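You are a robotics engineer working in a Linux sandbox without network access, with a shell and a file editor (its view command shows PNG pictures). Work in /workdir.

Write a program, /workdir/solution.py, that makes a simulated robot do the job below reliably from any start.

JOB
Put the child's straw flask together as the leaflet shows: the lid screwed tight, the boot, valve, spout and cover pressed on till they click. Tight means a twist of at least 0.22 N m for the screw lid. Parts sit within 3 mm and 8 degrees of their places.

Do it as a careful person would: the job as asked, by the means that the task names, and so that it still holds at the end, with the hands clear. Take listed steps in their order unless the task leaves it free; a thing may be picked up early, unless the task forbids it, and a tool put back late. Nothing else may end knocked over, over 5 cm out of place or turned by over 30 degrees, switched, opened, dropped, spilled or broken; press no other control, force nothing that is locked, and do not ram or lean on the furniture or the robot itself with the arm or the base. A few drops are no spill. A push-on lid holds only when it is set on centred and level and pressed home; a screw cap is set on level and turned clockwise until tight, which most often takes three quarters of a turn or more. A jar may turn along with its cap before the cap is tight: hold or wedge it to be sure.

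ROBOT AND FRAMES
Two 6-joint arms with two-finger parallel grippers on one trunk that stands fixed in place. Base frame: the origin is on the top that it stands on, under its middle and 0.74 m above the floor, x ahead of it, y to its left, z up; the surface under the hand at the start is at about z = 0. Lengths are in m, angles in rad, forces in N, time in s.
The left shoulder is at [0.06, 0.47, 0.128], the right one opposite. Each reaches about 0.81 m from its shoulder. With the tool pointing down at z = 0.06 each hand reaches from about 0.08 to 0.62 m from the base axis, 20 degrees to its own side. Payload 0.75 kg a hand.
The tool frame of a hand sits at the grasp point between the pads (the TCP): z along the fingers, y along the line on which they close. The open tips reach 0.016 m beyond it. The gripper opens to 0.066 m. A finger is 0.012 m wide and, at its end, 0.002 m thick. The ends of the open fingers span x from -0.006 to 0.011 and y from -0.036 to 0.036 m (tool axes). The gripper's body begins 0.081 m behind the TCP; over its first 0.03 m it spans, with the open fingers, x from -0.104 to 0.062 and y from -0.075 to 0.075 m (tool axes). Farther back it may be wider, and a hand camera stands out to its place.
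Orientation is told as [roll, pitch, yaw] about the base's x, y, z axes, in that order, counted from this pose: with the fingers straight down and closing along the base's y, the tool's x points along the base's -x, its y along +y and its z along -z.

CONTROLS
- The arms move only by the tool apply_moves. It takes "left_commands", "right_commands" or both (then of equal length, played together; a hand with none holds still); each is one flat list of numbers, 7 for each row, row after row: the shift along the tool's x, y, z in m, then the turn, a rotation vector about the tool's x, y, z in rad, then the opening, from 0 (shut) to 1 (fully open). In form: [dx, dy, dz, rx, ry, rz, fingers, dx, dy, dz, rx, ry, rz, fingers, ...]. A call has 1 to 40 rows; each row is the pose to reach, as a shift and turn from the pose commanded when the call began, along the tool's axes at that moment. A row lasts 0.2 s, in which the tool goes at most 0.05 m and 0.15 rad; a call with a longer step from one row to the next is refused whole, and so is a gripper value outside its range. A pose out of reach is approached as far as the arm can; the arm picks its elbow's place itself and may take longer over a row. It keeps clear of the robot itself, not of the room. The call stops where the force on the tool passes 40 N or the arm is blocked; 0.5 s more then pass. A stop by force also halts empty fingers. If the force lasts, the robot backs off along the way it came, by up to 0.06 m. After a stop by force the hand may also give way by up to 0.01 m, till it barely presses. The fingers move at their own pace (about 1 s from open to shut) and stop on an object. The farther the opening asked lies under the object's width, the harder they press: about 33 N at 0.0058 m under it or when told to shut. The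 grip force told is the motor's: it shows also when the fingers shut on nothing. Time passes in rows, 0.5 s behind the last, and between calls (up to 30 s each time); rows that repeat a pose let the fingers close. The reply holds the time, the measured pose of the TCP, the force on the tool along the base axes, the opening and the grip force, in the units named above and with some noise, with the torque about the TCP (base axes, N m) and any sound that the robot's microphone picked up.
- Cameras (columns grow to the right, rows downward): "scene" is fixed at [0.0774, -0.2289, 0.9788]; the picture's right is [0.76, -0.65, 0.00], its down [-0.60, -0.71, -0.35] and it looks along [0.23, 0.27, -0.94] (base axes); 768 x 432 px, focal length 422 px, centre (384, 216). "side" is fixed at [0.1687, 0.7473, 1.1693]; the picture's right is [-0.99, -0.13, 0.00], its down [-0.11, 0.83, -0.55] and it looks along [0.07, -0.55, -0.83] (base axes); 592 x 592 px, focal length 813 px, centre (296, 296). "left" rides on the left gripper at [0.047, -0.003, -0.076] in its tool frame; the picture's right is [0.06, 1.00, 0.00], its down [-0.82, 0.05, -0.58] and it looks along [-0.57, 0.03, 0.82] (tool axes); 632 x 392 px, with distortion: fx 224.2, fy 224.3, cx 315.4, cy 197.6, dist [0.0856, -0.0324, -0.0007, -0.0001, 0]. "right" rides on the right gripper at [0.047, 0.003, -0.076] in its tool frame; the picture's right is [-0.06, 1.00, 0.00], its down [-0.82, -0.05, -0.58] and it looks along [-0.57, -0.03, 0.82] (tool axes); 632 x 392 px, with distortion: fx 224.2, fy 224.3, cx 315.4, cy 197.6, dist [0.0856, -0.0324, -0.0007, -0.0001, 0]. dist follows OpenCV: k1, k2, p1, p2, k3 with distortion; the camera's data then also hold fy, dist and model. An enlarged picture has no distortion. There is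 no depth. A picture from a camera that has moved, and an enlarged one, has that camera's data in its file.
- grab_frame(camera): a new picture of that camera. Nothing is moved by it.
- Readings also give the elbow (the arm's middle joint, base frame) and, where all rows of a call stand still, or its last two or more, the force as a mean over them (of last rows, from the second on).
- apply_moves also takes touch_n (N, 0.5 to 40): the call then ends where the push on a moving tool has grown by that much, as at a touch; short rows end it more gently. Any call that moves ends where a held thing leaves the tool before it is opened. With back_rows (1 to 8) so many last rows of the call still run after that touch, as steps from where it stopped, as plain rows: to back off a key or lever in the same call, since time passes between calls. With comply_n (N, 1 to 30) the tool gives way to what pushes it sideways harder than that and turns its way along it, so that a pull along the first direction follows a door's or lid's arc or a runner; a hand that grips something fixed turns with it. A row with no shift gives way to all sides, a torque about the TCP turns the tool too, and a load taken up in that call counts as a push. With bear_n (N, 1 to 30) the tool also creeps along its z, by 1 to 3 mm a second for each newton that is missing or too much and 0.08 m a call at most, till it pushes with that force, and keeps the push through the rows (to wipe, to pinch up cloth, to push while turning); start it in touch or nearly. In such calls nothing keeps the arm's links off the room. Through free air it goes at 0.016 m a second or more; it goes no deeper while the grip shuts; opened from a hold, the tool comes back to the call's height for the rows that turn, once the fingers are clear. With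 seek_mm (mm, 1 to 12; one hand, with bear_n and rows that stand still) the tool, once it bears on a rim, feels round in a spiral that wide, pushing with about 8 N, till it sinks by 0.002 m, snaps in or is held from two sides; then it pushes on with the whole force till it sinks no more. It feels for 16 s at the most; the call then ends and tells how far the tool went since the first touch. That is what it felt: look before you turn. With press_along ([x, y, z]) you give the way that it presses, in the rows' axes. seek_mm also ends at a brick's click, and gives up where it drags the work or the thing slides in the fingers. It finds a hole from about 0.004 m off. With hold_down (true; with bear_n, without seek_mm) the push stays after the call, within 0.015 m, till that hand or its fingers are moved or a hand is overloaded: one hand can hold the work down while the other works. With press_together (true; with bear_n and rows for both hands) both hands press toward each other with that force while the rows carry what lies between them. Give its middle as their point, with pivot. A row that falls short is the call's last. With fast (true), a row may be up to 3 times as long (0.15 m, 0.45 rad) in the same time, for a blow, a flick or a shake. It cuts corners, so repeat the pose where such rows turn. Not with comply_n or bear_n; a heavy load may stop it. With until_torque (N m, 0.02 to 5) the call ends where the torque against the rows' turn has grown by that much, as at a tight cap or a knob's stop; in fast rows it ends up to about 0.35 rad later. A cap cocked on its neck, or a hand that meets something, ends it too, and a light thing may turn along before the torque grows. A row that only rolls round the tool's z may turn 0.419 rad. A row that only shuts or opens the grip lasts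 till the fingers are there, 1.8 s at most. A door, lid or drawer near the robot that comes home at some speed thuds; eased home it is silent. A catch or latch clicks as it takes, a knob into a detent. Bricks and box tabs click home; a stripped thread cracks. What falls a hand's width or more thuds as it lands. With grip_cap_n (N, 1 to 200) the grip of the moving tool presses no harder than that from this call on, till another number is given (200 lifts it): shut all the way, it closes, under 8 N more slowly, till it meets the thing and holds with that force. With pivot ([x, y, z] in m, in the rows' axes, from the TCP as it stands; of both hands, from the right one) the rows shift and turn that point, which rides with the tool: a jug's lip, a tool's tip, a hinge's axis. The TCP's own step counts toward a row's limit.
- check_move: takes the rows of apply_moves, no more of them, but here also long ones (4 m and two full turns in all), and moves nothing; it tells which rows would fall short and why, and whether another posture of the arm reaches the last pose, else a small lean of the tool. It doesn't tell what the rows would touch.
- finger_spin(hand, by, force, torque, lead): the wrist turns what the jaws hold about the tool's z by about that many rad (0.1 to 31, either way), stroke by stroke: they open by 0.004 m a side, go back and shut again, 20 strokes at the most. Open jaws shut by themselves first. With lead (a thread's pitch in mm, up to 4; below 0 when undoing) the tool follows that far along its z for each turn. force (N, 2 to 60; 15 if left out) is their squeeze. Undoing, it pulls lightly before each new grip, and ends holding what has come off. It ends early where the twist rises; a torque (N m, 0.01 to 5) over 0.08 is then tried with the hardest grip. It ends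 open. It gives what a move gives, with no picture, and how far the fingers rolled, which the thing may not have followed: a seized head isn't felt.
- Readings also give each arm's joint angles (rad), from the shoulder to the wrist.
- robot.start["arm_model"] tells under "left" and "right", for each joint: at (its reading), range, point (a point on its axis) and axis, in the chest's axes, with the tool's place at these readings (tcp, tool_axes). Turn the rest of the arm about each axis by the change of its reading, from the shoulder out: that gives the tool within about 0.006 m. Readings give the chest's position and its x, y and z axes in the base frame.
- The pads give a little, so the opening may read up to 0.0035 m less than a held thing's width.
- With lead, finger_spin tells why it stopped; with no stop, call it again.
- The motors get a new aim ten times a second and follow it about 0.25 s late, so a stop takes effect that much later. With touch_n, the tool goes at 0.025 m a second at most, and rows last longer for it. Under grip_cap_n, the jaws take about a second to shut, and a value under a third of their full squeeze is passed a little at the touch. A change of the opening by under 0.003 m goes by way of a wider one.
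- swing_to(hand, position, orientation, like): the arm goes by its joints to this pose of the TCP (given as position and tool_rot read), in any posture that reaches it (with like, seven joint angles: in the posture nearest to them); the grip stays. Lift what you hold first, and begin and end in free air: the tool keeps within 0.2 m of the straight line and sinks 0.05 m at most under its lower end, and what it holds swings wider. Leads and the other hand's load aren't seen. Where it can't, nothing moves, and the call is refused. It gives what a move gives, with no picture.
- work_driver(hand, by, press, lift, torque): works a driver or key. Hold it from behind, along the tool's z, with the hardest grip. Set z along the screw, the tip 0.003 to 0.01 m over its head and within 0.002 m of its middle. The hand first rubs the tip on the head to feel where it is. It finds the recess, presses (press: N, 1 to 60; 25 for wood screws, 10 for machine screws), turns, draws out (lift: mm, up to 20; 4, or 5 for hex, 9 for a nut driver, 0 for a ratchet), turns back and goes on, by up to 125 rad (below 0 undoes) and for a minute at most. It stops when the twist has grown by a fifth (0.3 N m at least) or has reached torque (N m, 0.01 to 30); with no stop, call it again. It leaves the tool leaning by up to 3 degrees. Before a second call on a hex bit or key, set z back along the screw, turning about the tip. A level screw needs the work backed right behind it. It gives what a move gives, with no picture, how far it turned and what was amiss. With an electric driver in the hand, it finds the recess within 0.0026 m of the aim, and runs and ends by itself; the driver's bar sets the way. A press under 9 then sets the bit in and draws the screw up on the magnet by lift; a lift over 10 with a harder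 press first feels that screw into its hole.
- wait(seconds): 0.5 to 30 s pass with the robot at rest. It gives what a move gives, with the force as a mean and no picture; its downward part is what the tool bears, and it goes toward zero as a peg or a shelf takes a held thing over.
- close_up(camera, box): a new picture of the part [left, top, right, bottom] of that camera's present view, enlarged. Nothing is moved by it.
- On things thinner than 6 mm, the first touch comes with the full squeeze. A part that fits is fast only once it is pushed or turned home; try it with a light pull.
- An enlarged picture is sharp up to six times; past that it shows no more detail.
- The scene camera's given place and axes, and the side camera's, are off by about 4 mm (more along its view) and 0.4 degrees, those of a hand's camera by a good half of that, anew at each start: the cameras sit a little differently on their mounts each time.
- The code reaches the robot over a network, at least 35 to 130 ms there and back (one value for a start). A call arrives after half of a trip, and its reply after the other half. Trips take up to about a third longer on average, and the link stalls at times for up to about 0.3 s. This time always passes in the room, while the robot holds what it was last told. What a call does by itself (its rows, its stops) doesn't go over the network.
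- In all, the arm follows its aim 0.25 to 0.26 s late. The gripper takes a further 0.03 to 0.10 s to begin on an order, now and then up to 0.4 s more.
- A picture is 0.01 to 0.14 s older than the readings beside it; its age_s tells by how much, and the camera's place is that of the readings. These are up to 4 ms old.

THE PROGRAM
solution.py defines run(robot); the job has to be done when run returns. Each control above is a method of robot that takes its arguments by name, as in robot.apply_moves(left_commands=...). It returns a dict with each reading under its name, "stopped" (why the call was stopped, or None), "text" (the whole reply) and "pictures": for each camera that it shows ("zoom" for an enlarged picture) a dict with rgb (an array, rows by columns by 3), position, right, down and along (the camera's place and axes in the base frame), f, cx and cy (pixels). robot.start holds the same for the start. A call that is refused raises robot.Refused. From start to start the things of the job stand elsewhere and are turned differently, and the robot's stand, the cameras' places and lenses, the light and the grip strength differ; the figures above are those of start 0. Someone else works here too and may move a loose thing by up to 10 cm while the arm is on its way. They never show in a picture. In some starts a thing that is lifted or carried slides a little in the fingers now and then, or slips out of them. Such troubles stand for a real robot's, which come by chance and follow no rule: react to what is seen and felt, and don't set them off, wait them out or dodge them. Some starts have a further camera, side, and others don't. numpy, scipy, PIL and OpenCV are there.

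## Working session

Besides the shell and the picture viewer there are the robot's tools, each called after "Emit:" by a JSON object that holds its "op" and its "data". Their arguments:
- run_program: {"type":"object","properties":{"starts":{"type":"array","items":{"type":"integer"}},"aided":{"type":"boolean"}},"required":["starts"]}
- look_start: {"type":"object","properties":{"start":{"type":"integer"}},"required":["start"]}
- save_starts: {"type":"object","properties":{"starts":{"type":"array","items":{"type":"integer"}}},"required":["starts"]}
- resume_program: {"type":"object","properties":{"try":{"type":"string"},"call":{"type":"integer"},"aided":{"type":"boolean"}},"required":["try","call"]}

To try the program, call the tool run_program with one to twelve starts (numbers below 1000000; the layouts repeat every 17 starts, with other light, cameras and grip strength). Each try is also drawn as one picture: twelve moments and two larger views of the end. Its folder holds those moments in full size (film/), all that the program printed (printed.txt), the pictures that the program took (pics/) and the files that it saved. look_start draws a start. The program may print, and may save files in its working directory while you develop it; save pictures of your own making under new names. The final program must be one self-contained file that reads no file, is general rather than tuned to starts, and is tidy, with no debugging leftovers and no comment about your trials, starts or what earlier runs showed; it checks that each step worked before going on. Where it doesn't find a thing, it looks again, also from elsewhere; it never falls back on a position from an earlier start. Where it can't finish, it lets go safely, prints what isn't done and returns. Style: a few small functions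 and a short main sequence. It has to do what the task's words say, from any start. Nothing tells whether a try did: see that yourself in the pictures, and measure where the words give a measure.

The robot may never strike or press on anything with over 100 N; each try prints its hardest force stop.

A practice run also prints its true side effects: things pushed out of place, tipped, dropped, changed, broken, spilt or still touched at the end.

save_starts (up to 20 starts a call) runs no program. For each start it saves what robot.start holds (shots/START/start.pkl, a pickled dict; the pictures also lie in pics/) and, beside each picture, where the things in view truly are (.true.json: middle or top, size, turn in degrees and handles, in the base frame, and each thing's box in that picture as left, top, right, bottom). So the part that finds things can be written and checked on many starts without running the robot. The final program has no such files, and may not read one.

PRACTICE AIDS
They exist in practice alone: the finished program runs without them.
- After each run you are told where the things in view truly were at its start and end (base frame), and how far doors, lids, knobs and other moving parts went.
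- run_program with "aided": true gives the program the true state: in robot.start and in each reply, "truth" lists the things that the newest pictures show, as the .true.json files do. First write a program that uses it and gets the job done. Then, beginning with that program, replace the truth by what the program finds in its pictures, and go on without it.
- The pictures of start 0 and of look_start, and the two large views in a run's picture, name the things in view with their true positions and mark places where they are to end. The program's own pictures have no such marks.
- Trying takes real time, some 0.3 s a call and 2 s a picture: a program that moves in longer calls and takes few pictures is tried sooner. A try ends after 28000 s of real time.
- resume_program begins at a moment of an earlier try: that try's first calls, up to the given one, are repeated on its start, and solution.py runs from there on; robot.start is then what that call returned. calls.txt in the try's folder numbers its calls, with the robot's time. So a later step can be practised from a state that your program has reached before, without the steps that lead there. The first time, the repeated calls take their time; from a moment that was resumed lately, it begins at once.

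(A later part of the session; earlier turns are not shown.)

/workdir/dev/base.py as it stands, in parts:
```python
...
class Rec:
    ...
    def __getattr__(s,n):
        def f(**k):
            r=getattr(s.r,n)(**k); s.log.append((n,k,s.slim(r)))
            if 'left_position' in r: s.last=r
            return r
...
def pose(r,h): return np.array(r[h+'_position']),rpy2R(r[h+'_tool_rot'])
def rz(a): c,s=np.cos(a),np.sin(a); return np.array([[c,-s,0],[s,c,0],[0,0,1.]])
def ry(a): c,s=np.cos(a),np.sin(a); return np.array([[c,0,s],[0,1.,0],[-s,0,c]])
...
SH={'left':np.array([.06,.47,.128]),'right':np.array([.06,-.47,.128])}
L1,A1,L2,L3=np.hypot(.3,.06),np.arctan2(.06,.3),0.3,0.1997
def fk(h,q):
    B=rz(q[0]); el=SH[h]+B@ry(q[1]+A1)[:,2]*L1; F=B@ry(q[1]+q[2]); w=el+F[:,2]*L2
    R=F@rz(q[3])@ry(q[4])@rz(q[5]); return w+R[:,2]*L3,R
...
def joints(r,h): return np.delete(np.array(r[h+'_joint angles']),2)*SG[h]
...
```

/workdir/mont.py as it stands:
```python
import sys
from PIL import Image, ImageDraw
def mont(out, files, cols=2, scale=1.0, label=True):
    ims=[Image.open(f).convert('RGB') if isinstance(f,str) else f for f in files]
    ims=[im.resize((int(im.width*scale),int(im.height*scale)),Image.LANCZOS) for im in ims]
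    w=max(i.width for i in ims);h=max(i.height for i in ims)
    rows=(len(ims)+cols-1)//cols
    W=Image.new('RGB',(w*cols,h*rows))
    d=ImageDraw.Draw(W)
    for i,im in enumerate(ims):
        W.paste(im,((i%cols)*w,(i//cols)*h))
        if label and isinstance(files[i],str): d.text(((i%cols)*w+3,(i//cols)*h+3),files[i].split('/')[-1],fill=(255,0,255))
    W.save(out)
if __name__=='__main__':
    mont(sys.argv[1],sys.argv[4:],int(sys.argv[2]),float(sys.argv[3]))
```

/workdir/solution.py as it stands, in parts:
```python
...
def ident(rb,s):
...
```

View /workdir/tmp/a.png

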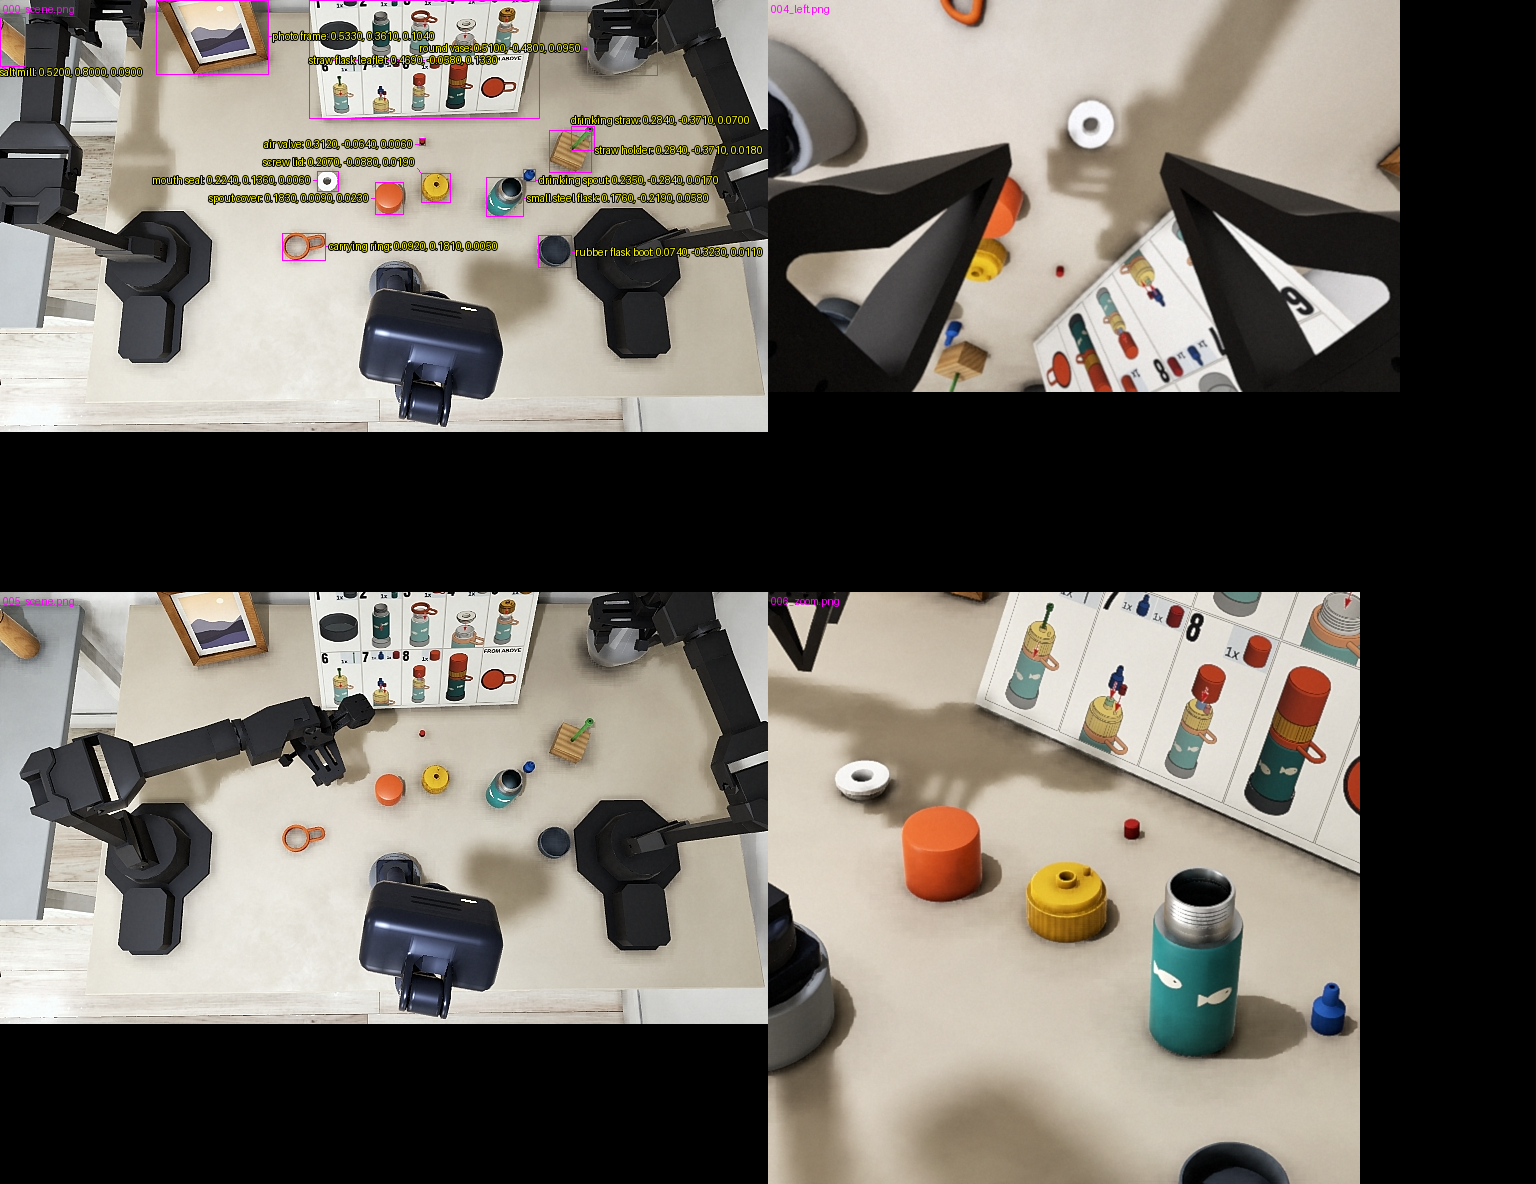

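```bash
cd /workdir; rm tmp/a.png; cat > dev/data.py <<'E'
import glob,json,pickle,numpy as np
from PIL import Image
def load(f):
    d=json.load(open(f[:-4]+'.json')); d={k:(np.array(v,float) if isinstance(v,list) else v) for k,v in d.items()}
    d['rgb']=np.array(Image.open(f).convert('RGB')); d['file']=f; return d
def geomset(run):
    meta=pickle.load(open(run+'/meta.pkl','rb')); Z=sorted(glob.glob(run+'/pics/*zoom.png')); L=pickle.load(open(run+'/log.pkl','rb'))
    return [dict(name=m[0],hand=m[1],pitch=m[2],truth=m[4],file=z,reading=L[m[3]-2][2]) for m,z in zip(meta,Z)],Z[len(meta):]
E
python3 - <<'E'
import sys; sys.path[:0]=['dev','.']
from data import *; from mont import mont
a,za=geomset('runs/007_start7'); b,zb=geomset('runs/007_start10')
mont('tmp/a.png',[a[i]['file'] for i in (0,2,3,6,8)]+[b[13]['file']]+[a[i]['file'] for i in (12,14,17,19)]+[b[18]['file'],a[9]['file']]+za,3,0.9)
E
ls tmp/a.png
```

```text
tmp/a.png
```

View /workdir/tmp/a.png

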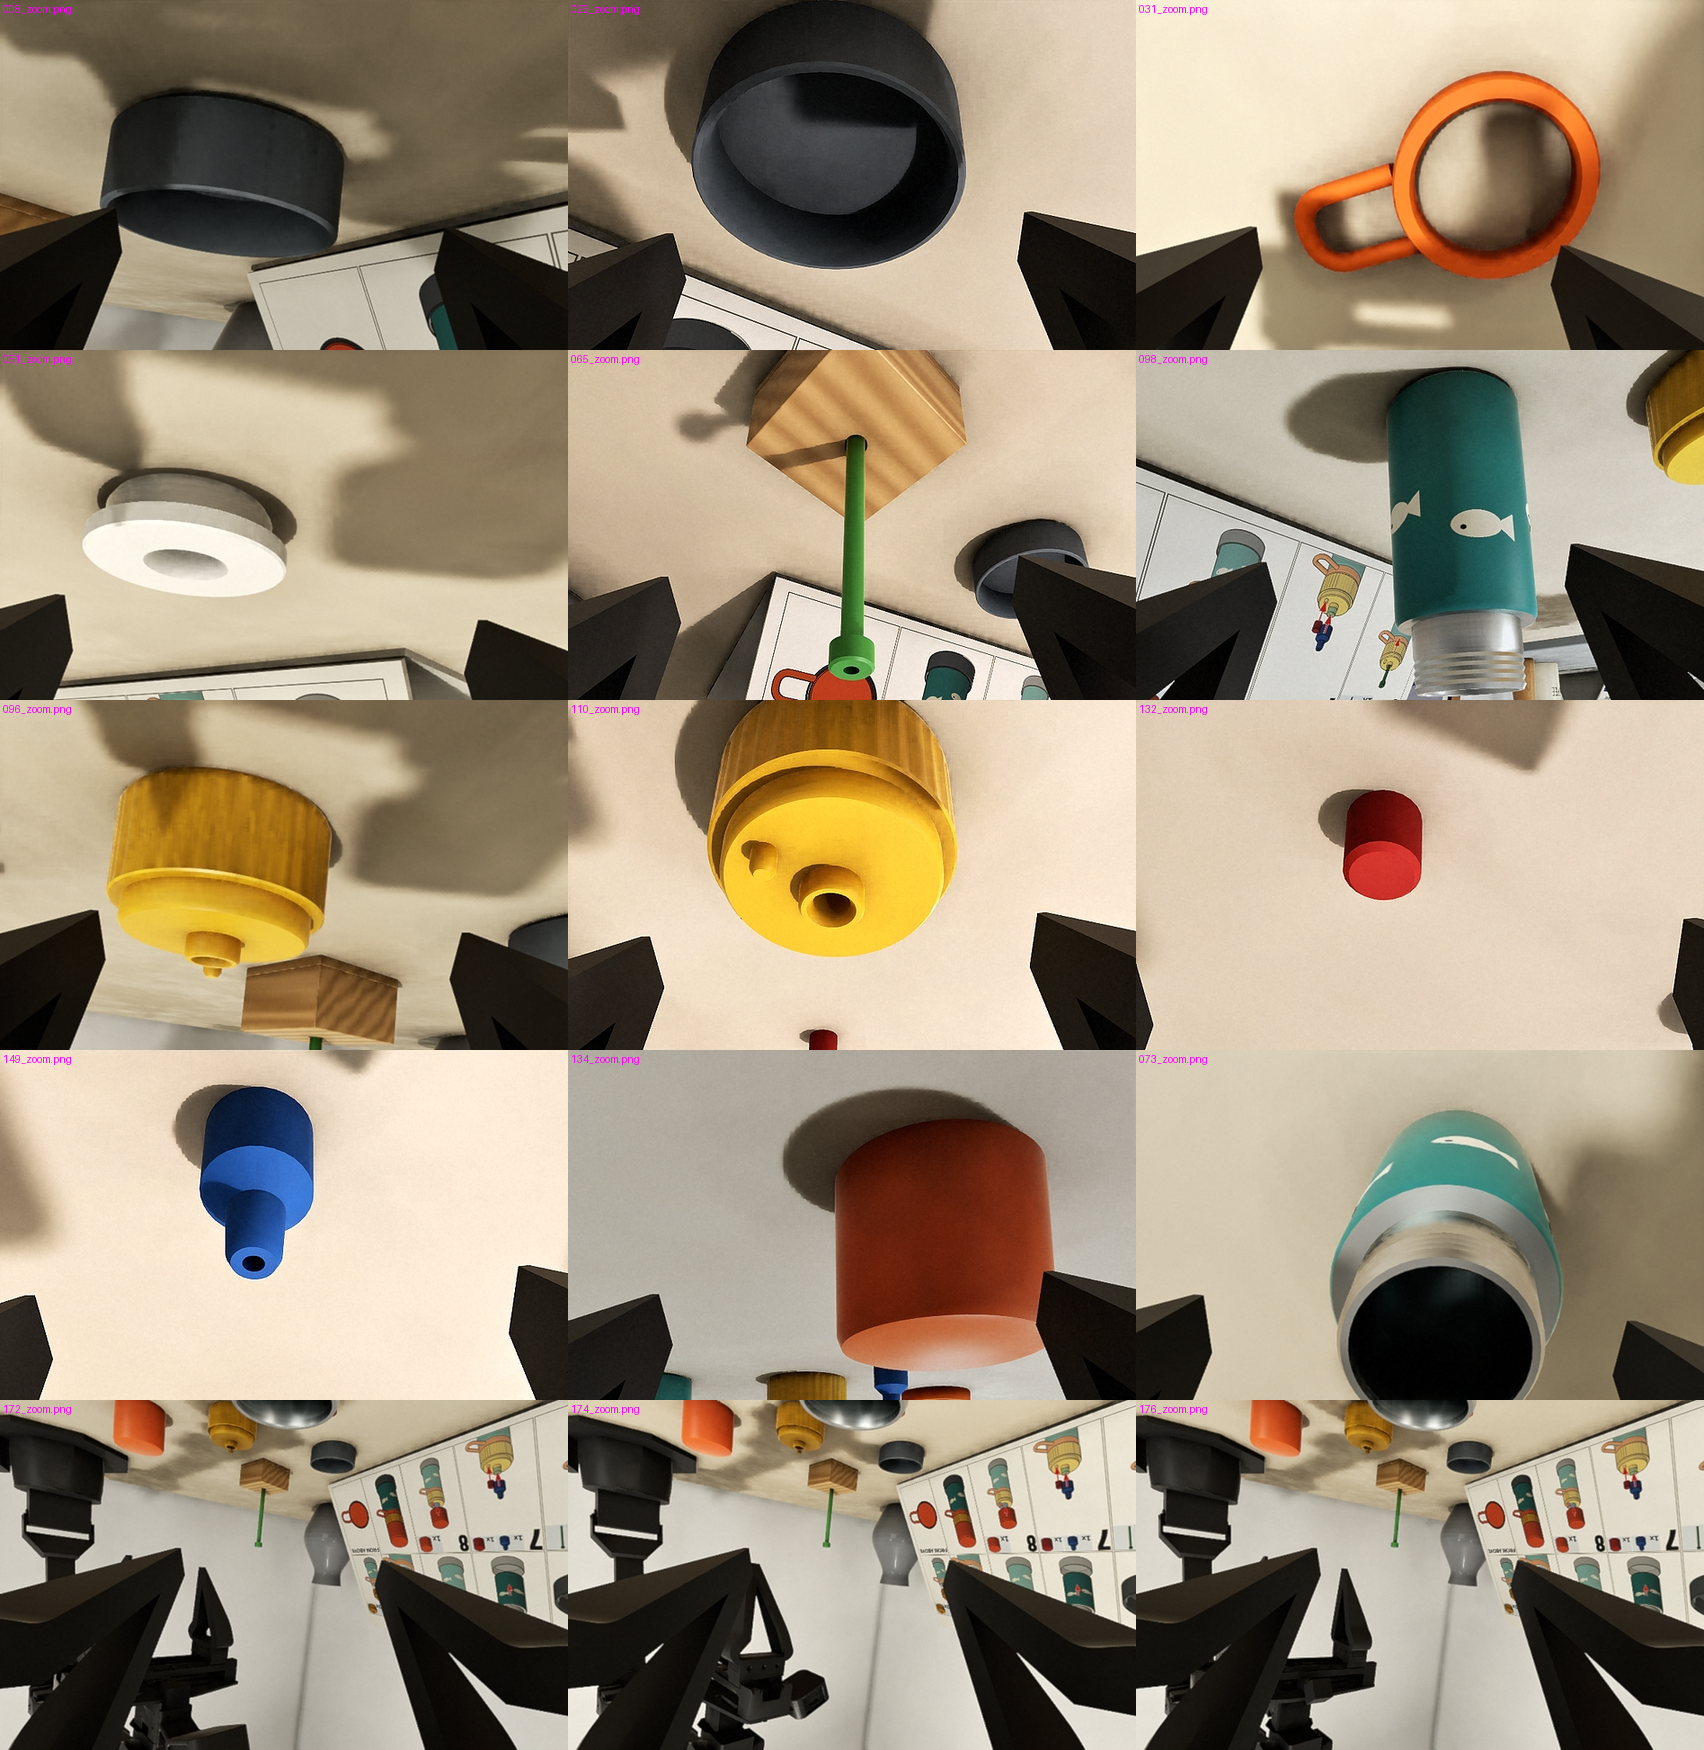

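```bash
cd /workdir; cat >> dev/base.py <<'E'
def jac(h,q):
    B=rz(q[0]); el=SH[h]+B@ry(q[1]+A1)[:,2]*L1; F=B@ry(q[1]+q[2]); w=el+F[:,2]*L2; G=F@rz(q[3]); R=G@ry(q[4]); p=w+R[:,2]*L3
    ax=np.array([[0,0,1.],B[:,1],B[:,1],F[:,2],G[:,1],R[:,2]]); o=np.array([SH[h],SH[h],el,w,w,w])
    return np.vstack([np.cross(ax,p-o).T,ax.T])
def fused(r,h):
    q=joints(r,h); p,R=pose(r,h); p2,R2=fk(h,q); J=jac(h,q)
    w=np.r_[[1/.0001]*3,[1/.0006]*3]; A=np.vstack([J*w[:,None],np.eye(6)/.0006])
    b=np.r_[w*np.r_[p-p2,Rot.from_matrix(R@R2.T).as_rotvec()],np.zeros(6)]
    return q+np.linalg.lstsq(A,b,rcond=None)[0]
E
cat > tmp/id.py <<'E'
import sys; sys.path.insert(0,'dev')
from base import *
from scipy.optimize import least_squares
np.set_printoptions(precision=1,suppress=True,linewidth=200)
for run in ('007_start19','007_start38'):
    D=pickle.load(open(f'runs/{run}/ident.pkl','rb'))
    for b in range(6):
        S=D[b*36:b*36+36]; h=S[0][0]
        c=np.array([s[1] for s in S]); q=np.array([fused(s[2],h) for s in S]); e=c-q
        tau=np.array([jac(h,qq).T@np.r_[s[2][h+'_force'],s[2][h+'_wrist_torque']] for s,qq in zip(S,q)])
        out=[]
        for j in range(6):
            def f(x):
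                prev=q[:-1,j]; ce=c[1:,j]-x[0]; pr=np.clip(prev,ce-x[1],ce+x[1]); pr=pr+x[2]*(ce-pr); return (pr-q[1:,j])*1e3
            r=least_squares(f,[e[:,j].mean(),e[:,j].std(),0.1],x_scale=[1e-3,1e-3,.1]); k=np.polyfit(e[:,j],tau[:,j],1)
            out.append([r.x[0]*1e3,r.x[1]*1e3,r.x[2]*10,r.fun.std(),k[0],k[1]/k[0]*-1e3,np.std(np.polyval(k,e[:,j])-tau[:,j])/abs(k[0])*1e3])
        o=np.array(out); print(run[4:],h[0],b%3,'bias',o[:,0],'d',o[:,1],'creep*10',o[:,2],'res',o[:,3])
        if b in(0,4): print('      K',o[:,4],'zero at',o[:,5],'noise',o[:,6], 'fk-read',np.mean([fk(h,joints(s[2],h))[0]-pose(s[2],h)[0] for s in S],0)*1e3)
E
python3 tmp/id.py
```

```text
start19 r 0 bias [ -0.5 -27.   -5.6  -0.2  -0.8  -1. ] d [ 3.4 23.1  3.6  3.7  5.5  3. ] creep*10 [ 1.7  0.1 -3.6  3.8  3.   0.9] res [1.3 0.5 4.  1.8 3.7 2. ]
      K [-39.5 -21.4 -97.9  -4.6 -15.1  -2.5] zero at [  0.3 -13.3  -5.1   2.9  -3.9  -1.8] noise [ 6.7 31.4 11.6 26.7 55.4  8.5] fk-read [ 0.1  0.3 -0.1]
start19 r 1 bias [ -0.5 -12.8  -4.7   0.3  -1.5   0.7] d [10.8 13.5 11.8  4.2  9.   9.5] creep*10 [4.9 0.3 2.3 4.7 5.8 6.2] res [1.9 1.8 2.6 1.9 2.2 3. ]
start19 r 2 bias [ -0.4 -18.8  -7.    0.3  -3.9   0.3] d [ 4.2 21.4 10.4  4.1  3.6 11.9] creep*10 [1.5 0.5 1.3 1.2 1.3 5.2] res [3.1 1.5 2.9 4.  2.4 5.1]
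start19 l 0 bias [ -2.2 -28.8  -0.9   1.   -2.5  -3.4] d [ 4.3 20.4  6.9  2.3  7.9  4.4] creep*10 [0.7 0.3 1.6 1.5 4.8 2. ] res [1.2 2.3 3.3 1.5 3.6 2.2]
start19 l 1 bias [ -1.8 -11.5  -5.7   0.1  -2.   -2.5] d [ 4.5 12.7  8.7  2.7  5.4 12.5] creep*10 [ 1.4  0.9  1.  -0.2  2.8  4.8] res [3.2 1.5 1.7 1.7 2.4 3.8]
      K [  -7.9  -11.2 -115.    -6.    -7.2   -1. ] zero at [  1.5  -5.7  -5.7   4.  -19.7   9.3] noise [22.5 27.8  5.4 22.5 71.7 25.6] fk-read [ 0.2 -0.3  0.2]
start19 l 2 bias [ -0.7 -20.   -4.7   1.   -3.7  -2.4] d [ 1.3 18.1  7.9  2.7 12.3  3.9] creep*10 [-2.3  0.3  1.4  2.3  5.4  3. ] res [2.  1.  2.9 3.4 3.1 4.6]
start38 r 0 bias [  0.7 -28.1  -3.3  -0.6  -2.6   1. ] d [ 4.4 23.3 11.1  3.8  6.1  4.4] creep*10 [2.7 0.6 3.  4.6 3.1 0.5] res [1.  1.4 3.  1.6 2.6 1.9]
      K [ -50.     2.5 -108.9  -12.2  -99.7   -2.3] zero at [  1.2 -98.5  -2.7   1.5  -3.6   3.1] noise [  5.1 226.9  10.9  10.2   9.4   9.3] fk-read [ 0.1  0.4 -0.2]
start38 r 1 bias [  0.3 -12.5  -4.6  -0.1  -1.9   0.1] d [ 5.1 13.4  7.4  3.7  4.   4.2] creep*10 [4.1 0.4 0.6 1.8 1.2 0.8] res [2.  1.2 1.8 2.  2.  2.8]
start38 r 2 bias [ -0.9 -21.1  -5.6   0.8  -1.9  -0.1] d [ 6.4 18.8 10.1  1.2  3.7 12.5] creep*10 [ 3.9  0.5  2.5 -4.9  4.1  5.5] res [1.7 1.1 1.6 3.4 2.6 4.7]
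start38 l 0 bias [ -0.6 -24.6  -5.8  -0.2   0.4  -1.4] d [ 2.  20.6 12.1  6.7  7.5  3.2] creep*10 [0.4 0.2 3.2 5.  3.7 4.7] res [1.  1.4 2.7 1.7 3.3 2. ]
start38 l 1 bias [  0.  -12.6  -5.1  -0.3  -0.9  -1.4] d [ 2.5 13.5  9.4  7.3  6.1  5.1] creep*10 [-0.4  0.1  2.2  5.2  3.8  2.3] res [2.3 1.8 2.2 1.7 2.3 3.5]
      K [  -8.1  -22.4 -128.9   -8.    -4.8    1.6] zero at [-0.2 -8.7 -4.3  0.8 -1.2 -1. ] noise [17.4 16.7  3.3 14.3 92.  14.8] fk-read [ 0.2 -0.3  0.1]
start38 l 2 bias [  1.5 -20.5  -5.4  -1.8  -3.4   1.2] d [ 3.3 17.3 14.   4.4 12.   4.2] creep*10 [1.4 0.3 3.6 7.3 6.4 4.2] res [1.4 1.4 2.5 3.1 2.3 4.3]
```

```bash
cd /workdir; cat > tmp/id2.py <<'E'
import sys; sys.path.insert(0,'dev')
from base import *
np.set_printoptions(precision=1,suppress=True,linewidth=200)
D=pickle.load(open(f'runs/007_start38/ident.pkl','rb'))
S=D[36:36+24]; h=S[0][0]
c=np.array([s[1] for s in S]); q=np.array([fused(s[2],h) for s in S]); e=c-q
tau=np.array([jac(h,qq).T@np.r_[s[2][h+'_force'],s[2][h+'_wrist_torque']] for s,qq in zip(S,q)])
for i in range(1,len(S)):
    print(' | '.join('%5.1f %5.1f %5.2f'%((q[i,j]-q[i-1,j])*1e3,e[i,j]*1e3,-tau[i,j]) for j in range(6)))
E
python3 tmp/id2.py
```

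```text
 -6.0   0.3 -0.17 |   0.6 -18.4 -0.06 |   9.7  -0.5  0.83 |   0.6  -3.9 -0.14 | -11.5  -3.9  0.44 |  -1.5   5.1 -0.02
 -1.4  -1.9 -0.06 |  -0.7  -9.6  0.33 |   7.0  -0.8  1.08 |  -4.4  -1.1 -0.09 |  -0.4   2.4  0.47 |   0.4   0.9 -0.01
 20.0   3.9  0.01 |  -0.2  -7.7 -0.12 |   0.2  -6.5 -0.71 |  30.3   3.4  0.06 |  42.8   4.2 -0.23 | -18.1  -4.6  0.01
  4.3   3.9  0.11 |   1.5  -1.7 -0.14 |   0.4  -8.7 -1.30 |   0.2   1.9  0.01 |   4.4   2.1 -0.63 |  -8.3  -1.4 -0.03
 -0.5  -0.2 -0.10 |  -0.1 -12.6 -0.25 |  -0.1 -10.8 -0.27 |   2.5   3.1 -0.04 |   1.1   5.1  0.05 |   0.5  -0.3  0.01
 12.9   4.2  0.17 |   0.1  -5.5  0.23 |   4.4   0.0  0.52 |  -4.1  -2.7  0.08 | -12.1  -3.1 -0.01 |  13.8   8.0  0.03
  0.6   7.9  0.03 |  -0.3 -10.0  0.12 |   0.8  -0.5  0.15 |  -0.1  -5.2 -0.04 |  -1.9  -3.1 -0.05 |   1.3   8.0 -0.01
 10.9   1.1  0.15 |  -0.7 -11.2 -0.35 |   0.4  -7.5 -0.51 |  -6.6   0.5  0.04 |   0.3   0.9 -0.02 |   3.2   0.3 -0.03
-20.2  -1.7 -0.11 | -10.7 -23.9 -0.74 | -27.2 -14.1 -0.71 | -33.3  -5.2 -0.16 | -35.1  -6.0 -0.09 |  23.1   2.8 -0.03
 -0.5   2.0  0.10 |  -9.4 -25.4 -0.44 |   0.2  -8.0  0.40 |  -0.5  -7.1 -0.00 |  -5.2  -3.0  0.42 |  -0.1   7.6 -0.02
 -0.5   5.5  0.10 |  -0.9 -28.9 -1.00 |  -4.2 -10.3 -0.89 |  -0.3  -7.2  0.07 |   3.6   0.6  0.25 |  -0.2   5.8  0.02
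-17.0  -4.4 -0.19 |  -0.1 -18.5 -0.84 | -15.5 -12.3 -0.77 |  49.7   3.4 -0.05 |  34.7   4.1  0.21 |  -5.2  -4.2  0.03
 -5.5  -2.1 -0.35 |   0.4  -7.1 -0.34 |  -1.2 -13.9 -0.57 |   4.9  -0.7 -0.22 |   2.1   4.3 -0.06 |  -6.8   1.4  0.01
  1.3  -1.3  0.01 |   0.7  -1.9 -0.50 | -10.9  -8.9 -1.56 |   2.7   2.2  0.10 |   9.8  -0.8 -0.53 |   8.0  -2.8  0.03
 -0.4   2.7 -0.08 |   1.0 -21.2  0.08 |  17.0   6.9  1.20 | -30.2  -2.8 -0.09 | -29.6  -9.1  0.57 | -14.4  -5.1 -0.03
  0.3  -0.6  0.09 |  -0.8 -24.6 -0.01 |   7.7   4.0  1.34 |  -0.3   2.1  0.06 |  -0.0  -2.0  0.94 |  -0.8   0.7  0.00
  1.7  -1.2 -0.01 |   0.0 -13.0  0.10 |   2.0   4.8  0.80 |   3.4   3.1  0.03 |   1.0  -5.8  0.52 |   0.9  -1.4  0.00
  0.3  -0.3  0.11 |   7.3  -0.4 -0.10 |  -8.8  -8.0 -1.18 | -29.3  -1.1  0.09 |  28.9  -2.4 -0.55 |  32.4  -1.1  0.02
  1.6   0.8  0.23 |   6.2   0.4 -0.16 |  -3.1 -12.6 -1.59 |  -4.0  -0.1  0.08 |   0.8   0.5 -0.82 |   0.2  -4.1 -0.02
 -1.4  -2.5 -0.16 |  -0.0  -5.8  0.18 |  -0.1  -4.5  0.24 |   4.2  -1.5 -0.08 |  -0.1   1.8  0.20 |  -4.1  -4.2 -0.00
 11.2   0.5  0.23 | -16.7 -21.8  0.10 |  53.1   1.9  1.32 |  36.5   6.9  0.21 | -45.9  -7.1  0.62 | -18.2 -10.5 -0.01
  0.6  -3.7  0.13 |  -0.0 -27.5  0.01 |   3.1   5.3  1.57 |   3.9   4.0  0.12 |   0.3  -0.8  1.16 |  -5.7  -3.8 -0.01
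 -0.7   1.7  0.04 |  -6.8 -24.2 -0.04 |   0.9  -1.4  1.08 |   2.9   2.1  0.06 |   0.3  -1.8  0.74 |  -1.7  -1.0  0.01
```

```bash
cd /workdir
cat > dev/vis.py <<'E'
import numpy as np, cv2
from scipy.spatial.transform import Rotation as Rot
Z=np.array([0,0,1.])
def unit(v): return v/np.linalg.norm(v,axis=-1,keepdims=True)
def turn(v): return Rot.from_rotvec(v).as_matrix()
def project(pic,P):
    d=np.asarray(P,float)-pic['position']; z=np.maximum(d@pic['along'],1e-3)
    x,y=d@pic['right']/z,d@pic['down']/z
    if 'dist' in pic:
        r2=np.minimum(x*x+y*y,3.); k=1+pic['dist'][0]*r2+pic['dist'][1]*r2*r2; x,y=x*k,y*k
    return np.stack([pic['cx']+pic['f']*x,pic['cy']+pic.get('fy',pic['f'])*y],-1)
def frame_of(a,x=(1.,0,0)):
    y=unit(np.cross(a,x)); return np.column_stack([np.cross(y,a),y,a])
def hidden(prof,o,R,P,eye):
    """Which of the points P the turned body hides from the eye."""
    p=(P-o)@R; d=(eye-P)@R; L=np.linalg.norm(d,axis=1,keepdims=True); d=d/L
    r0,z0=prof[:-1].T; dr,dz=np.diff(prof,axis=0).T; dz=np.where(abs(dz)<1e-6,1e-6,dz)
    s0=(p[:,2:]-z0)/dz; s1=d[:,2:]/dz; a0=r0+dr*s0; a1=dr*s1
    A=(d[:,:2]**2).sum(1)[:,None]-a1*a1; B=(p[:,:2]*d[:,:2]).sum(1)[:,None]-a0*a1; C=(p[:,:2]**2).sum(1)[:,None]-a0*a0
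    D=B*B-A*C; root=np.sqrt(np.maximum(D,0)); out=np.zeros(len(P),bool)
    for t in ((-B+root)/(A+1e-18),(-B-root)/(A+1e-18)):
        s=s0+s1*t; out|=((D>0)&(t>3e-4)&(t<L)&(s>=0)&(s<=1)).any(1)
    return out
def contours(prof,o,R,eye,step):
    """points, tangents, (segment index, fraction, angle) of the edges of a turned body"""
    e=(eye-o)@R; rho,az=np.hypot(*e[:2]),np.arctan2(e[1],e[0]); I=[];S=[];F=[];K=[]
    for i,(r,z) in enumerate(prof):
        if r>0:
            n=int(np.clip(2*np.pi*r/step,16,160)); F.append(az+np.arange(n)*2*np.pi/n); I.append(np.full(n,min(i,len(prof)-2))); S.append(np.full(n,float(i==len(prof)-1))); K.append(np.zeros(n))
    for i,((r,z),(dr,dz)) in enumerate(zip(prof,np.diff(prof,axis=0))):
        c=(r+dr/dz*(e[2]-z))/rho if dz>1e-4 else 2
        n=int(np.hypot(dr,dz)/step)
        if abs(c)<1 and n:
            for sg in(1,-1): F.append(np.full(n,az+sg*np.arccos(c))); I.append(np.full(n,i)); S.append((np.arange(n)+.5)/n); K.append(np.ones(n))
    I,S,F,K=map(np.concatenate,(I,S,F,K))
    return I,S,F,K
def points(prof,o,R,I,S,F,K):
    d=prof[I+1]-prof[I]; rz=prof[I]+d*S[:,None]; c,s=np.cos(F),np.sin(F)
    P=np.column_stack([rz[:,0]*c,rz[:,0]*s,rz[:,1]])
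    T=np.where(K[:,None]>0,np.column_stack([d[:,0]*c,d[:,0]*s,d[:,1]]),np.column_stack([-s,c,0*s]))
    return P@R.T+o,unit(T)@R.T
def edges(prof,o,R,pic,n=8):
    eye=pic['position']; px=np.linalg.norm(o+R[:,2]*prof[:,1].max()/2-eye)/pic['f']
    par=contours(prof,o,R,eye,n*px); P,T=points(prof,o,R,*par)
    side=unit(np.cross(T,P-eye)); a=hidden(prof,o,R,P+side*4e-5,eye); b=hidden(prof,o,R,P-side*4e-5,eye)
    far=P+unit(P-eye)*0.3; gap=side*max(4e-4,2*px)*4
    fa,fb=hidden(prof,o,R,far+gap,eye),hidden(prof,o,R,far-gap,eye)
    side=np.where((fa&~fb)[:,None],-side,side)
    uv=project(pic,P); t=unit(project(pic,P+T*1e-4)-uv); N=t[:,::-1]*[1,-1]; N*=np.sign(((project(pic,P+side*1e-4)-uv)*N).sum(1))[:,None]
    H,W=pic['rgb'].shape[:2]; ok=~(a&b)&(uv>3).all(1)&(uv<[W-4,H-4]).all(1)
    return P[ok],uv[ok],N[ok],(fa!=fb)[ok],[x[ok] for x in par]
def scan(img,uv,N,t):
    g=(uv[:,None]+N[:,None]*t[:,None]-.5).astype(np.float32)
    return cv2.remap(img,g[...,0],g[...,1],cv2.INTER_LINEAR,borderMode=cv2.BORDER_REPLICATE)
def peak(resp,t,reach):
    k=np.argmax((resp*np.exp(-.5*(t/reach)**2))[:,1:-1],1)+1; i=np.arange(len(k))
    for _ in range(2): k=np.clip(k+np.argmax([resp[i,k-1],resp[i,k],resp[i,k+1]],0)-1,1,len(t)-2)
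    a,b,c=resp[i,k-1],resp[i,k],resp[i,k+1]
    return t[k]+np.clip(.5*(a-c)/np.minimum(a-2*b+c,-1e-9),-1,1)*(t[1]-t[0]),b*((b>=a)&(b>=c))
def ramp(x,a,b): return np.clip((x-a)/(b-a),0,1)
def colour(rgb,kind):
    im=cv2.GaussianBlur(rgb.astype(np.float32),(0,0),.8); R,G,B=np.moveaxis(im,2,0); V=im.max(2); C=V-im.min(2); S=C/(V+12)
    hue=np.degrees(np.arctan2(1.732*(G-B),2*R-G-B))
    def near(h,w,s): return ramp(abs((hue-h+180)%360-180),w+6,w-2)*ramp(S,s-.1,s+.1)*ramp(C,12,25)
    if kind=='orange': return near(15,13,.4)
    if kind=='yellow': return near(43,14,.62)
    if kind=='red': return near(-2,14,.5)
    if kind=='green': return near(118,32,.3)
    if kind=='teal': return near(175,28,.22)
    if kind=='blue': return near(218,20,.5)
    if kind=='dark': return ramp(V,115,75)*ramp((B+3)/(R+3),.82,.98)
    if kind=='white':
        q=(B+3)/(R+3); m=np.median(q[V>90]); return ramp(q,m+.02,m+.1)*ramp(V,70,110)
def step(pic,prof,o,R,reach,mask,veil=None):
    P,uv,N,outer,par=edges(prof,o,R,pic)
    ok=np.ones(len(P),bool) if veil is None else ~veil(P)
    if mask is not None: ok&=outer
    P,uv,N,outer,par=P[ok],uv[ok],N[ok],outer[ok],[x[ok] for x in par]
    t=np.arange(-reach*1.5-1,reach*1.5+1.01,.5 if reach<5 else 1)
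    if mask is not None:
        m=scan(mask,uv,N,t); resp=-cv2.GaussianBlur(np.gradient(m,axis=1),(0,1),1.5); off,s=peak(resp,t,reach); w=ramp(s,.04,.12)
    else:
        m=scan(pic['soft'],uv,N,t); resp=np.linalg.norm(np.gradient(m,t,axis=1),axis=2); off,s=peak(resp,t,reach); w=ramp(s/(np.sqrt(m.mean((1,2))+10)),.2,1.)*np.where(outer,1,.5)
    return P,uv,N,off,w,par
def jacobian(pic,P,N,c,R):
    uv=project(pic,P); g=np.column_stack([((project(pic,P+e*1e-5)-uv)*N).sum(1)/1e-5 for e in np.eye(3)])
    return np.column_stack([g,np.cross(P-c,g)@R[:,:2]])
def fit(pic,prof,kind,o,R,sp=.01,st=.06,veil=None,reaches=(30,30,20,12,8,5,5,3,3,2,2)):
    pic.setdefault('soft',cv2.GaussianBlur(pic['rgb'].astype(np.float32),(0,0),.9)); mask=colour(pic['rgb'],kind)
    h=prof[:,1].max()/2; c=o+R[:,2]*h; c0,a0=c.copy(),R[:,2].copy(); W=np.diag(1/np.array([sp]*3+[st]*2)**2)
    for reach in reaches:
        P,uv,N,off,w,par=step(pic,prof,c-R[:,2]*h,R,reach,mask if reach>3 else None,veil)
        J=jacobian(pic,P,N,c,R); dev=np.r_[c0-c,np.cross(R[:,2],a0)@R[:,:2]]; x=np.zeros(5); sig=reach*.5+.5
        for k in (1,.6,.4,.3):
            ww=w/(1+((off-J@x)/(reach*k))**2)**2; H=(J.T*ww)@J/sig**2+W; x=np.linalg.solve(H,(J.T*ww)@off/sig**2+W@dev)
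        c=c+x[:3]; R=turn(R[:,:2]@x[3:])@R
    res=off-J@x
    return c-R[:,2]*h,R,dict(score=np.mean((abs(res)<1)*(w>.2)),cov=np.linalg.inv(H),res=res,w=ww,par=par,P=P,N=N,uv=uv)
def centre_on(pic,prof,kind,o,R):
    m=colour(pic['rgb'],kind); F=np.linspace(0,6.3,40); P=np.concatenate([np.column_stack([r*np.cos(F),r*np.sin(F),F*0+z]) for r,z in prof])@R.T+o
    uv=project(pic,P); lo=uv.min(0)-12; sh=(uv.max(0)+12-lo).astype(int); tp=np.zeros(sh[::-1],np.float32)
    for i in range(len(prof)-1): cv2.fillConvexPoly(tp,cv2.convexHull((uv[i*40:i*40+80]-lo).astype(np.int32)),1)
    tp=tp-.5*(1-tp)*cv2.dilate(tp,np.ones((21,21))); pad=400; big=cv2.copyMakeBorder(m,pad,pad,pad,pad,cv2.BORDER_CONSTANT)
    s=cv2.matchTemplate(big,tp,cv2.TM_CCORR); yy,xx=np.mgrid[:s.shape[0],:s.shape[1]]; dx,dy=xx-pad-lo[0],yy-pad-lo[1]
    k=np.argmax(s*np.exp(-(dx*dx+dy*dy)/2/(pic['f']*.25)**2)); z=(o-pic['position'])@pic['along']
    return o+(dx.flat[k]*pic['right']+dy.flat[k]*pic['down'])*z/pic['f']
def draw(pic,prof,o,R,img=None,up=1,col=None):
    img=cv2.resize(pic['rgb'],None,fx=up,fy=up,interpolation=cv2.INTER_CUBIC) if img is None else img
    P,uv,N,outer,par=edges(prof,o,R,pic,5)
    for p,ou in zip(uv*up-.5,outer): cv2.circle(img,(int(p[0]*8),int(p[1]*8)),7,col or((255,0,255) if ou else (0,255,255)),-1,cv2.LINE_AA,3)
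    return img
E
cat > dev/prof.py <<'E'
import numpy as np
PR=dict(
boot=[(0,0),(31,0),(31,21.3),(30.3,22),(29.5,22),(28,19),(28,3),(0,3)],
flask=[(0,0),(26.5,0),(27.5,1),(27.5,89),(26.5,90),(20,90),(20,102),(20.8,103),(20.8,114.5),(19.8,116),(18,116),(18,5),(0,5)],
ring=[(23.5,0),(27.5,0),(27.5,9.3),(26.8,10),(22,10),(22,2),(23.5,0)],
seal=[(6.5,0),(15,0),(17.5,5),(17.5,8),(21,8),(21,11.3),(20.3,12),(8.5,12),(6.5,8),(6.5,0)],
lid=[(0,0),(28,0),(28,22.3),(27.3,23),(24.5,23),(24.5,29),(23.5,31),(7,31),(7,37),(6.3,38),(5.3,38),(4.3,36),(4.3,20),(0,20)],
straw=[(0,0),(2.5,0),(3.5,2),(3.5,122),(7,122),(7,129),(6,130),(2.3,130),(2.3,100),(0,100)],
spout=[(0,0),(10.5,0),(10.5,16),(5.5,20),(5,31),(3.8,33),(2,33),(2,20),(0,20)],
valve=[(0,0),(6,0),(6,11),(5,12),(0,12)],
cover=[(0,0),(28,0),(28,42),(26,46),(0,46)])
PR={k:np.array(v,float)/1e3 for k,v in PR.items()}
COL=dict(boot='dark',flask='teal',ring='orange',seal='white',lid='yellow',straw='green',spout='blue',valve='red',cover='orange')
SHORT={'rubber flask boot':'boot','carrying ring':'ring','mouth seal':'seal','drinking straw':'straw','small steel flask':'flask','screw lid':'lid','air valve':'valve','drinking spout':'spout','spout cover':'cover'}
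def true_base(t):
    o=np.array(t['centre'],float); o[2]=t['foot_top_z'][0]
    if t['name']=='carrying ring': y=np.radians(t['yaw']); o[:2]-=0.017*np.array([np.cos(y),np.sin(y)])
    return o
E
cat > tmp/f1.py <<'E'
import sys,time; sys.path[:0]=['dev','.']
from data import *; from vis import *; from prof import *; from mont import mont
np.set_printoptions(precision=1,suppress=True,linewidth=200)
S=geomset('runs/007_start7')[0]+geomset('runs/007_start10')[0]; ims=[]; out=[]
for i,s in enumerate(S):
    pic=load(s['file']); n=SHORT[s['name']]; o0=true_base(s['truth']); t=time.time()
    o=centre_on(pic,PR[n] if n!='flask' else PR[n][:5],COL[n],o0,np.eye(3)); o,R,inf=fit(pic,PR[n],COL[n],o,np.eye(3))
    print(i,n,s['hand'][0],s['pitch'],(o-o0)*1e3,np.degrees(R[:2,2]),'%.2f'%inf['score'],'%.1fs'%(time.time()-t),end=' | ' if i%2==0 else '\n')
    ims.append(Image.fromarray(draw(pic,PR[n],o,R))); out.append((o,R))
pickle.dump(out,open('tmp/f1.pkl','wb'))
mont('tmp/a.png',[ims[i] for i in (0,2,3,6,8,35,12,14,17,19,40,9)],3,1)
E
rm -f tmp/a.png; python3 tmp/f1.py
```

```text
0 boot l 0.85 [ -8.5 -15.5   2.9] [-2.6 -3.2] 0.38 0.2s | 1 boot r 0 [-0.5 -0.4 -3.9] [-1.7 -1.9] 0.32 0.1s
2 boot r 0.45 [ 1.  -5.4 -1.7] [ 1.8 -2. ] 0.41 0.1s | 3 ring l 0 [10.8 -3.   0.1] [ 1.2 -1.7] 0.53 0.1s
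4 seal l 0 [ 6.5 -3.7 -0.1] [-2.4 -2.8] 0.44 0.1s | 5 seal l 0.45 [  0.5 -10.3   1.4] [-2.1 -2.2] 0.59 0.1s
6 seal l 0.85 [ -9.5 -18.9   2. ] [-1.1 -2. ] 0.41 0.1s | 7 straw r 0 [-0.9  6.4 -3. ] [-0.3 -2.7] 0.81 0.1s
8 straw r 0.45 [ 2.3  4.5 -4.3] [-0.1 -2.7] 0.77 0.1s | 9 flask l 0 [15.9 -4.1 -2.1] [-4.5 -0.6] 0.37 0.1s
10 flask l 0.45 [  9.5 -10.8  -1.8] [-4.3  1.7] 0.41 0.1s | 11 flask r 0.45 [-1.9 -3.4 -5.7] [ 1.8 -2.4] 0.41 0.1s
12 lid l 0.85 [-11.5 -15.5   3.4] [-3.  -0.7] 0.44 0.1s | 13 lid r 0 [-4.2 -3.7  1.3] [ 1.1 -0.8] 0.61 0.1s
14 lid r 0.45 [-0.4 -6.6 -0.8] [ 2.  -0.9] 0.43 0.1s | 15 valve l 0.45 [  0.1 -11.3   0.5] [-3.  -1.7] 0.90 0.1s
16 valve r 0 [-2.6 -3.9  1.5] [ 2.5 -1.1] 0.94 0.1s | 17 valve r 0.45 [ 1.5 -7.5 -0.9] [ 2.  -0.7] 0.87 0.1s
18 spout l 0 [ 5.9 -6.6 -1.2] [-3.3 -2. ] 0.71 0.1s | 19 spout r 0.45 [ 0.5 -7.3 -0.5] [ 2.4 -0.5] 0.78 0.1s
20 cover l 0.85 [-12.  -13.3   4.7] [-3.4 -0.7] 0.56 0.1s | 21 cover r 0 [-5.9 -4.   1.5] [ 2.5 -0.4] 0.60 0.1s
22 boot l 0.45 [-0.9 -3.2  6.9] [ 0.8 -1. ] 0.37 0.1s | 23 boot l 0.85 [-0.7 -2.4  6.9] [1.5 0.9] 0.51 0.1s
24 boot r 0 [ 6.6  6.5 -3.9] [-1.8  1.7] 0.32 0.1s | 25 boot r 0.45 [ 1.5 13.4  1.1] [-2.2 -2. ] 0.42 0.1s
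26 boot r 0.85 [-14.8  20.3   8.1] [ 0.8 -1. ] 0.38 0.1s | 27 ring l 0 [-0.7 -3.8  3.8] [-0.4  1.1] 0.58 0.1s
28 seal l 0 [ 0.5 -1.4  4.5] [-0.4 -0.5] 0.39 0.1s | 29 seal l 0.45 [-0.6 -0.3  9.3] [-0.3  1.4] 0.20 0.1s
30 seal l 0.85 [ 1.8 18.2 26.9] [ 3.1 -0.2] 0.21 0.1s | 31 straw r 0 [19.7 -5.7 -4.1] [-5.1  1.7] 0.73 0.1s
32 flask l 0 [  1.6 -11.2  -0.5] [-1.5  6.8] 0.26 0.1s | 33 flask l 0.45 [-0.1 -3.3  5.9] [-0.2  1.9] 0.42 0.1s
34 flask r 0.45 [ 6.3 13.4  0.3] [-3.8 -3. ] 0.42 0.1s | 35 flask r 0.85 [-7.7 17.4  7.4] [-1.9 -2.8] 0.47 0.1s
36 lid l 0 [-0.9 -5.   5. ] [-0.1  2.8] 0.48 0.1s | 37 valve r 0.45 [-2.4 11.9  3.4] [-2.5 -0.8] 0.88 0.1s
38 cover r 0 [ 5. 12.  1.] [-3.7 -1.4] 0.59 0.1s | 39 cover r 0.45 [-2.8 13.8  4.7] [-1.9 -2. ] 0.57 0.1s
40 cover r 0.85 [-20.3  16.1   9.1] [ 0.7 -2.3] 0.57 0.1s | 
```

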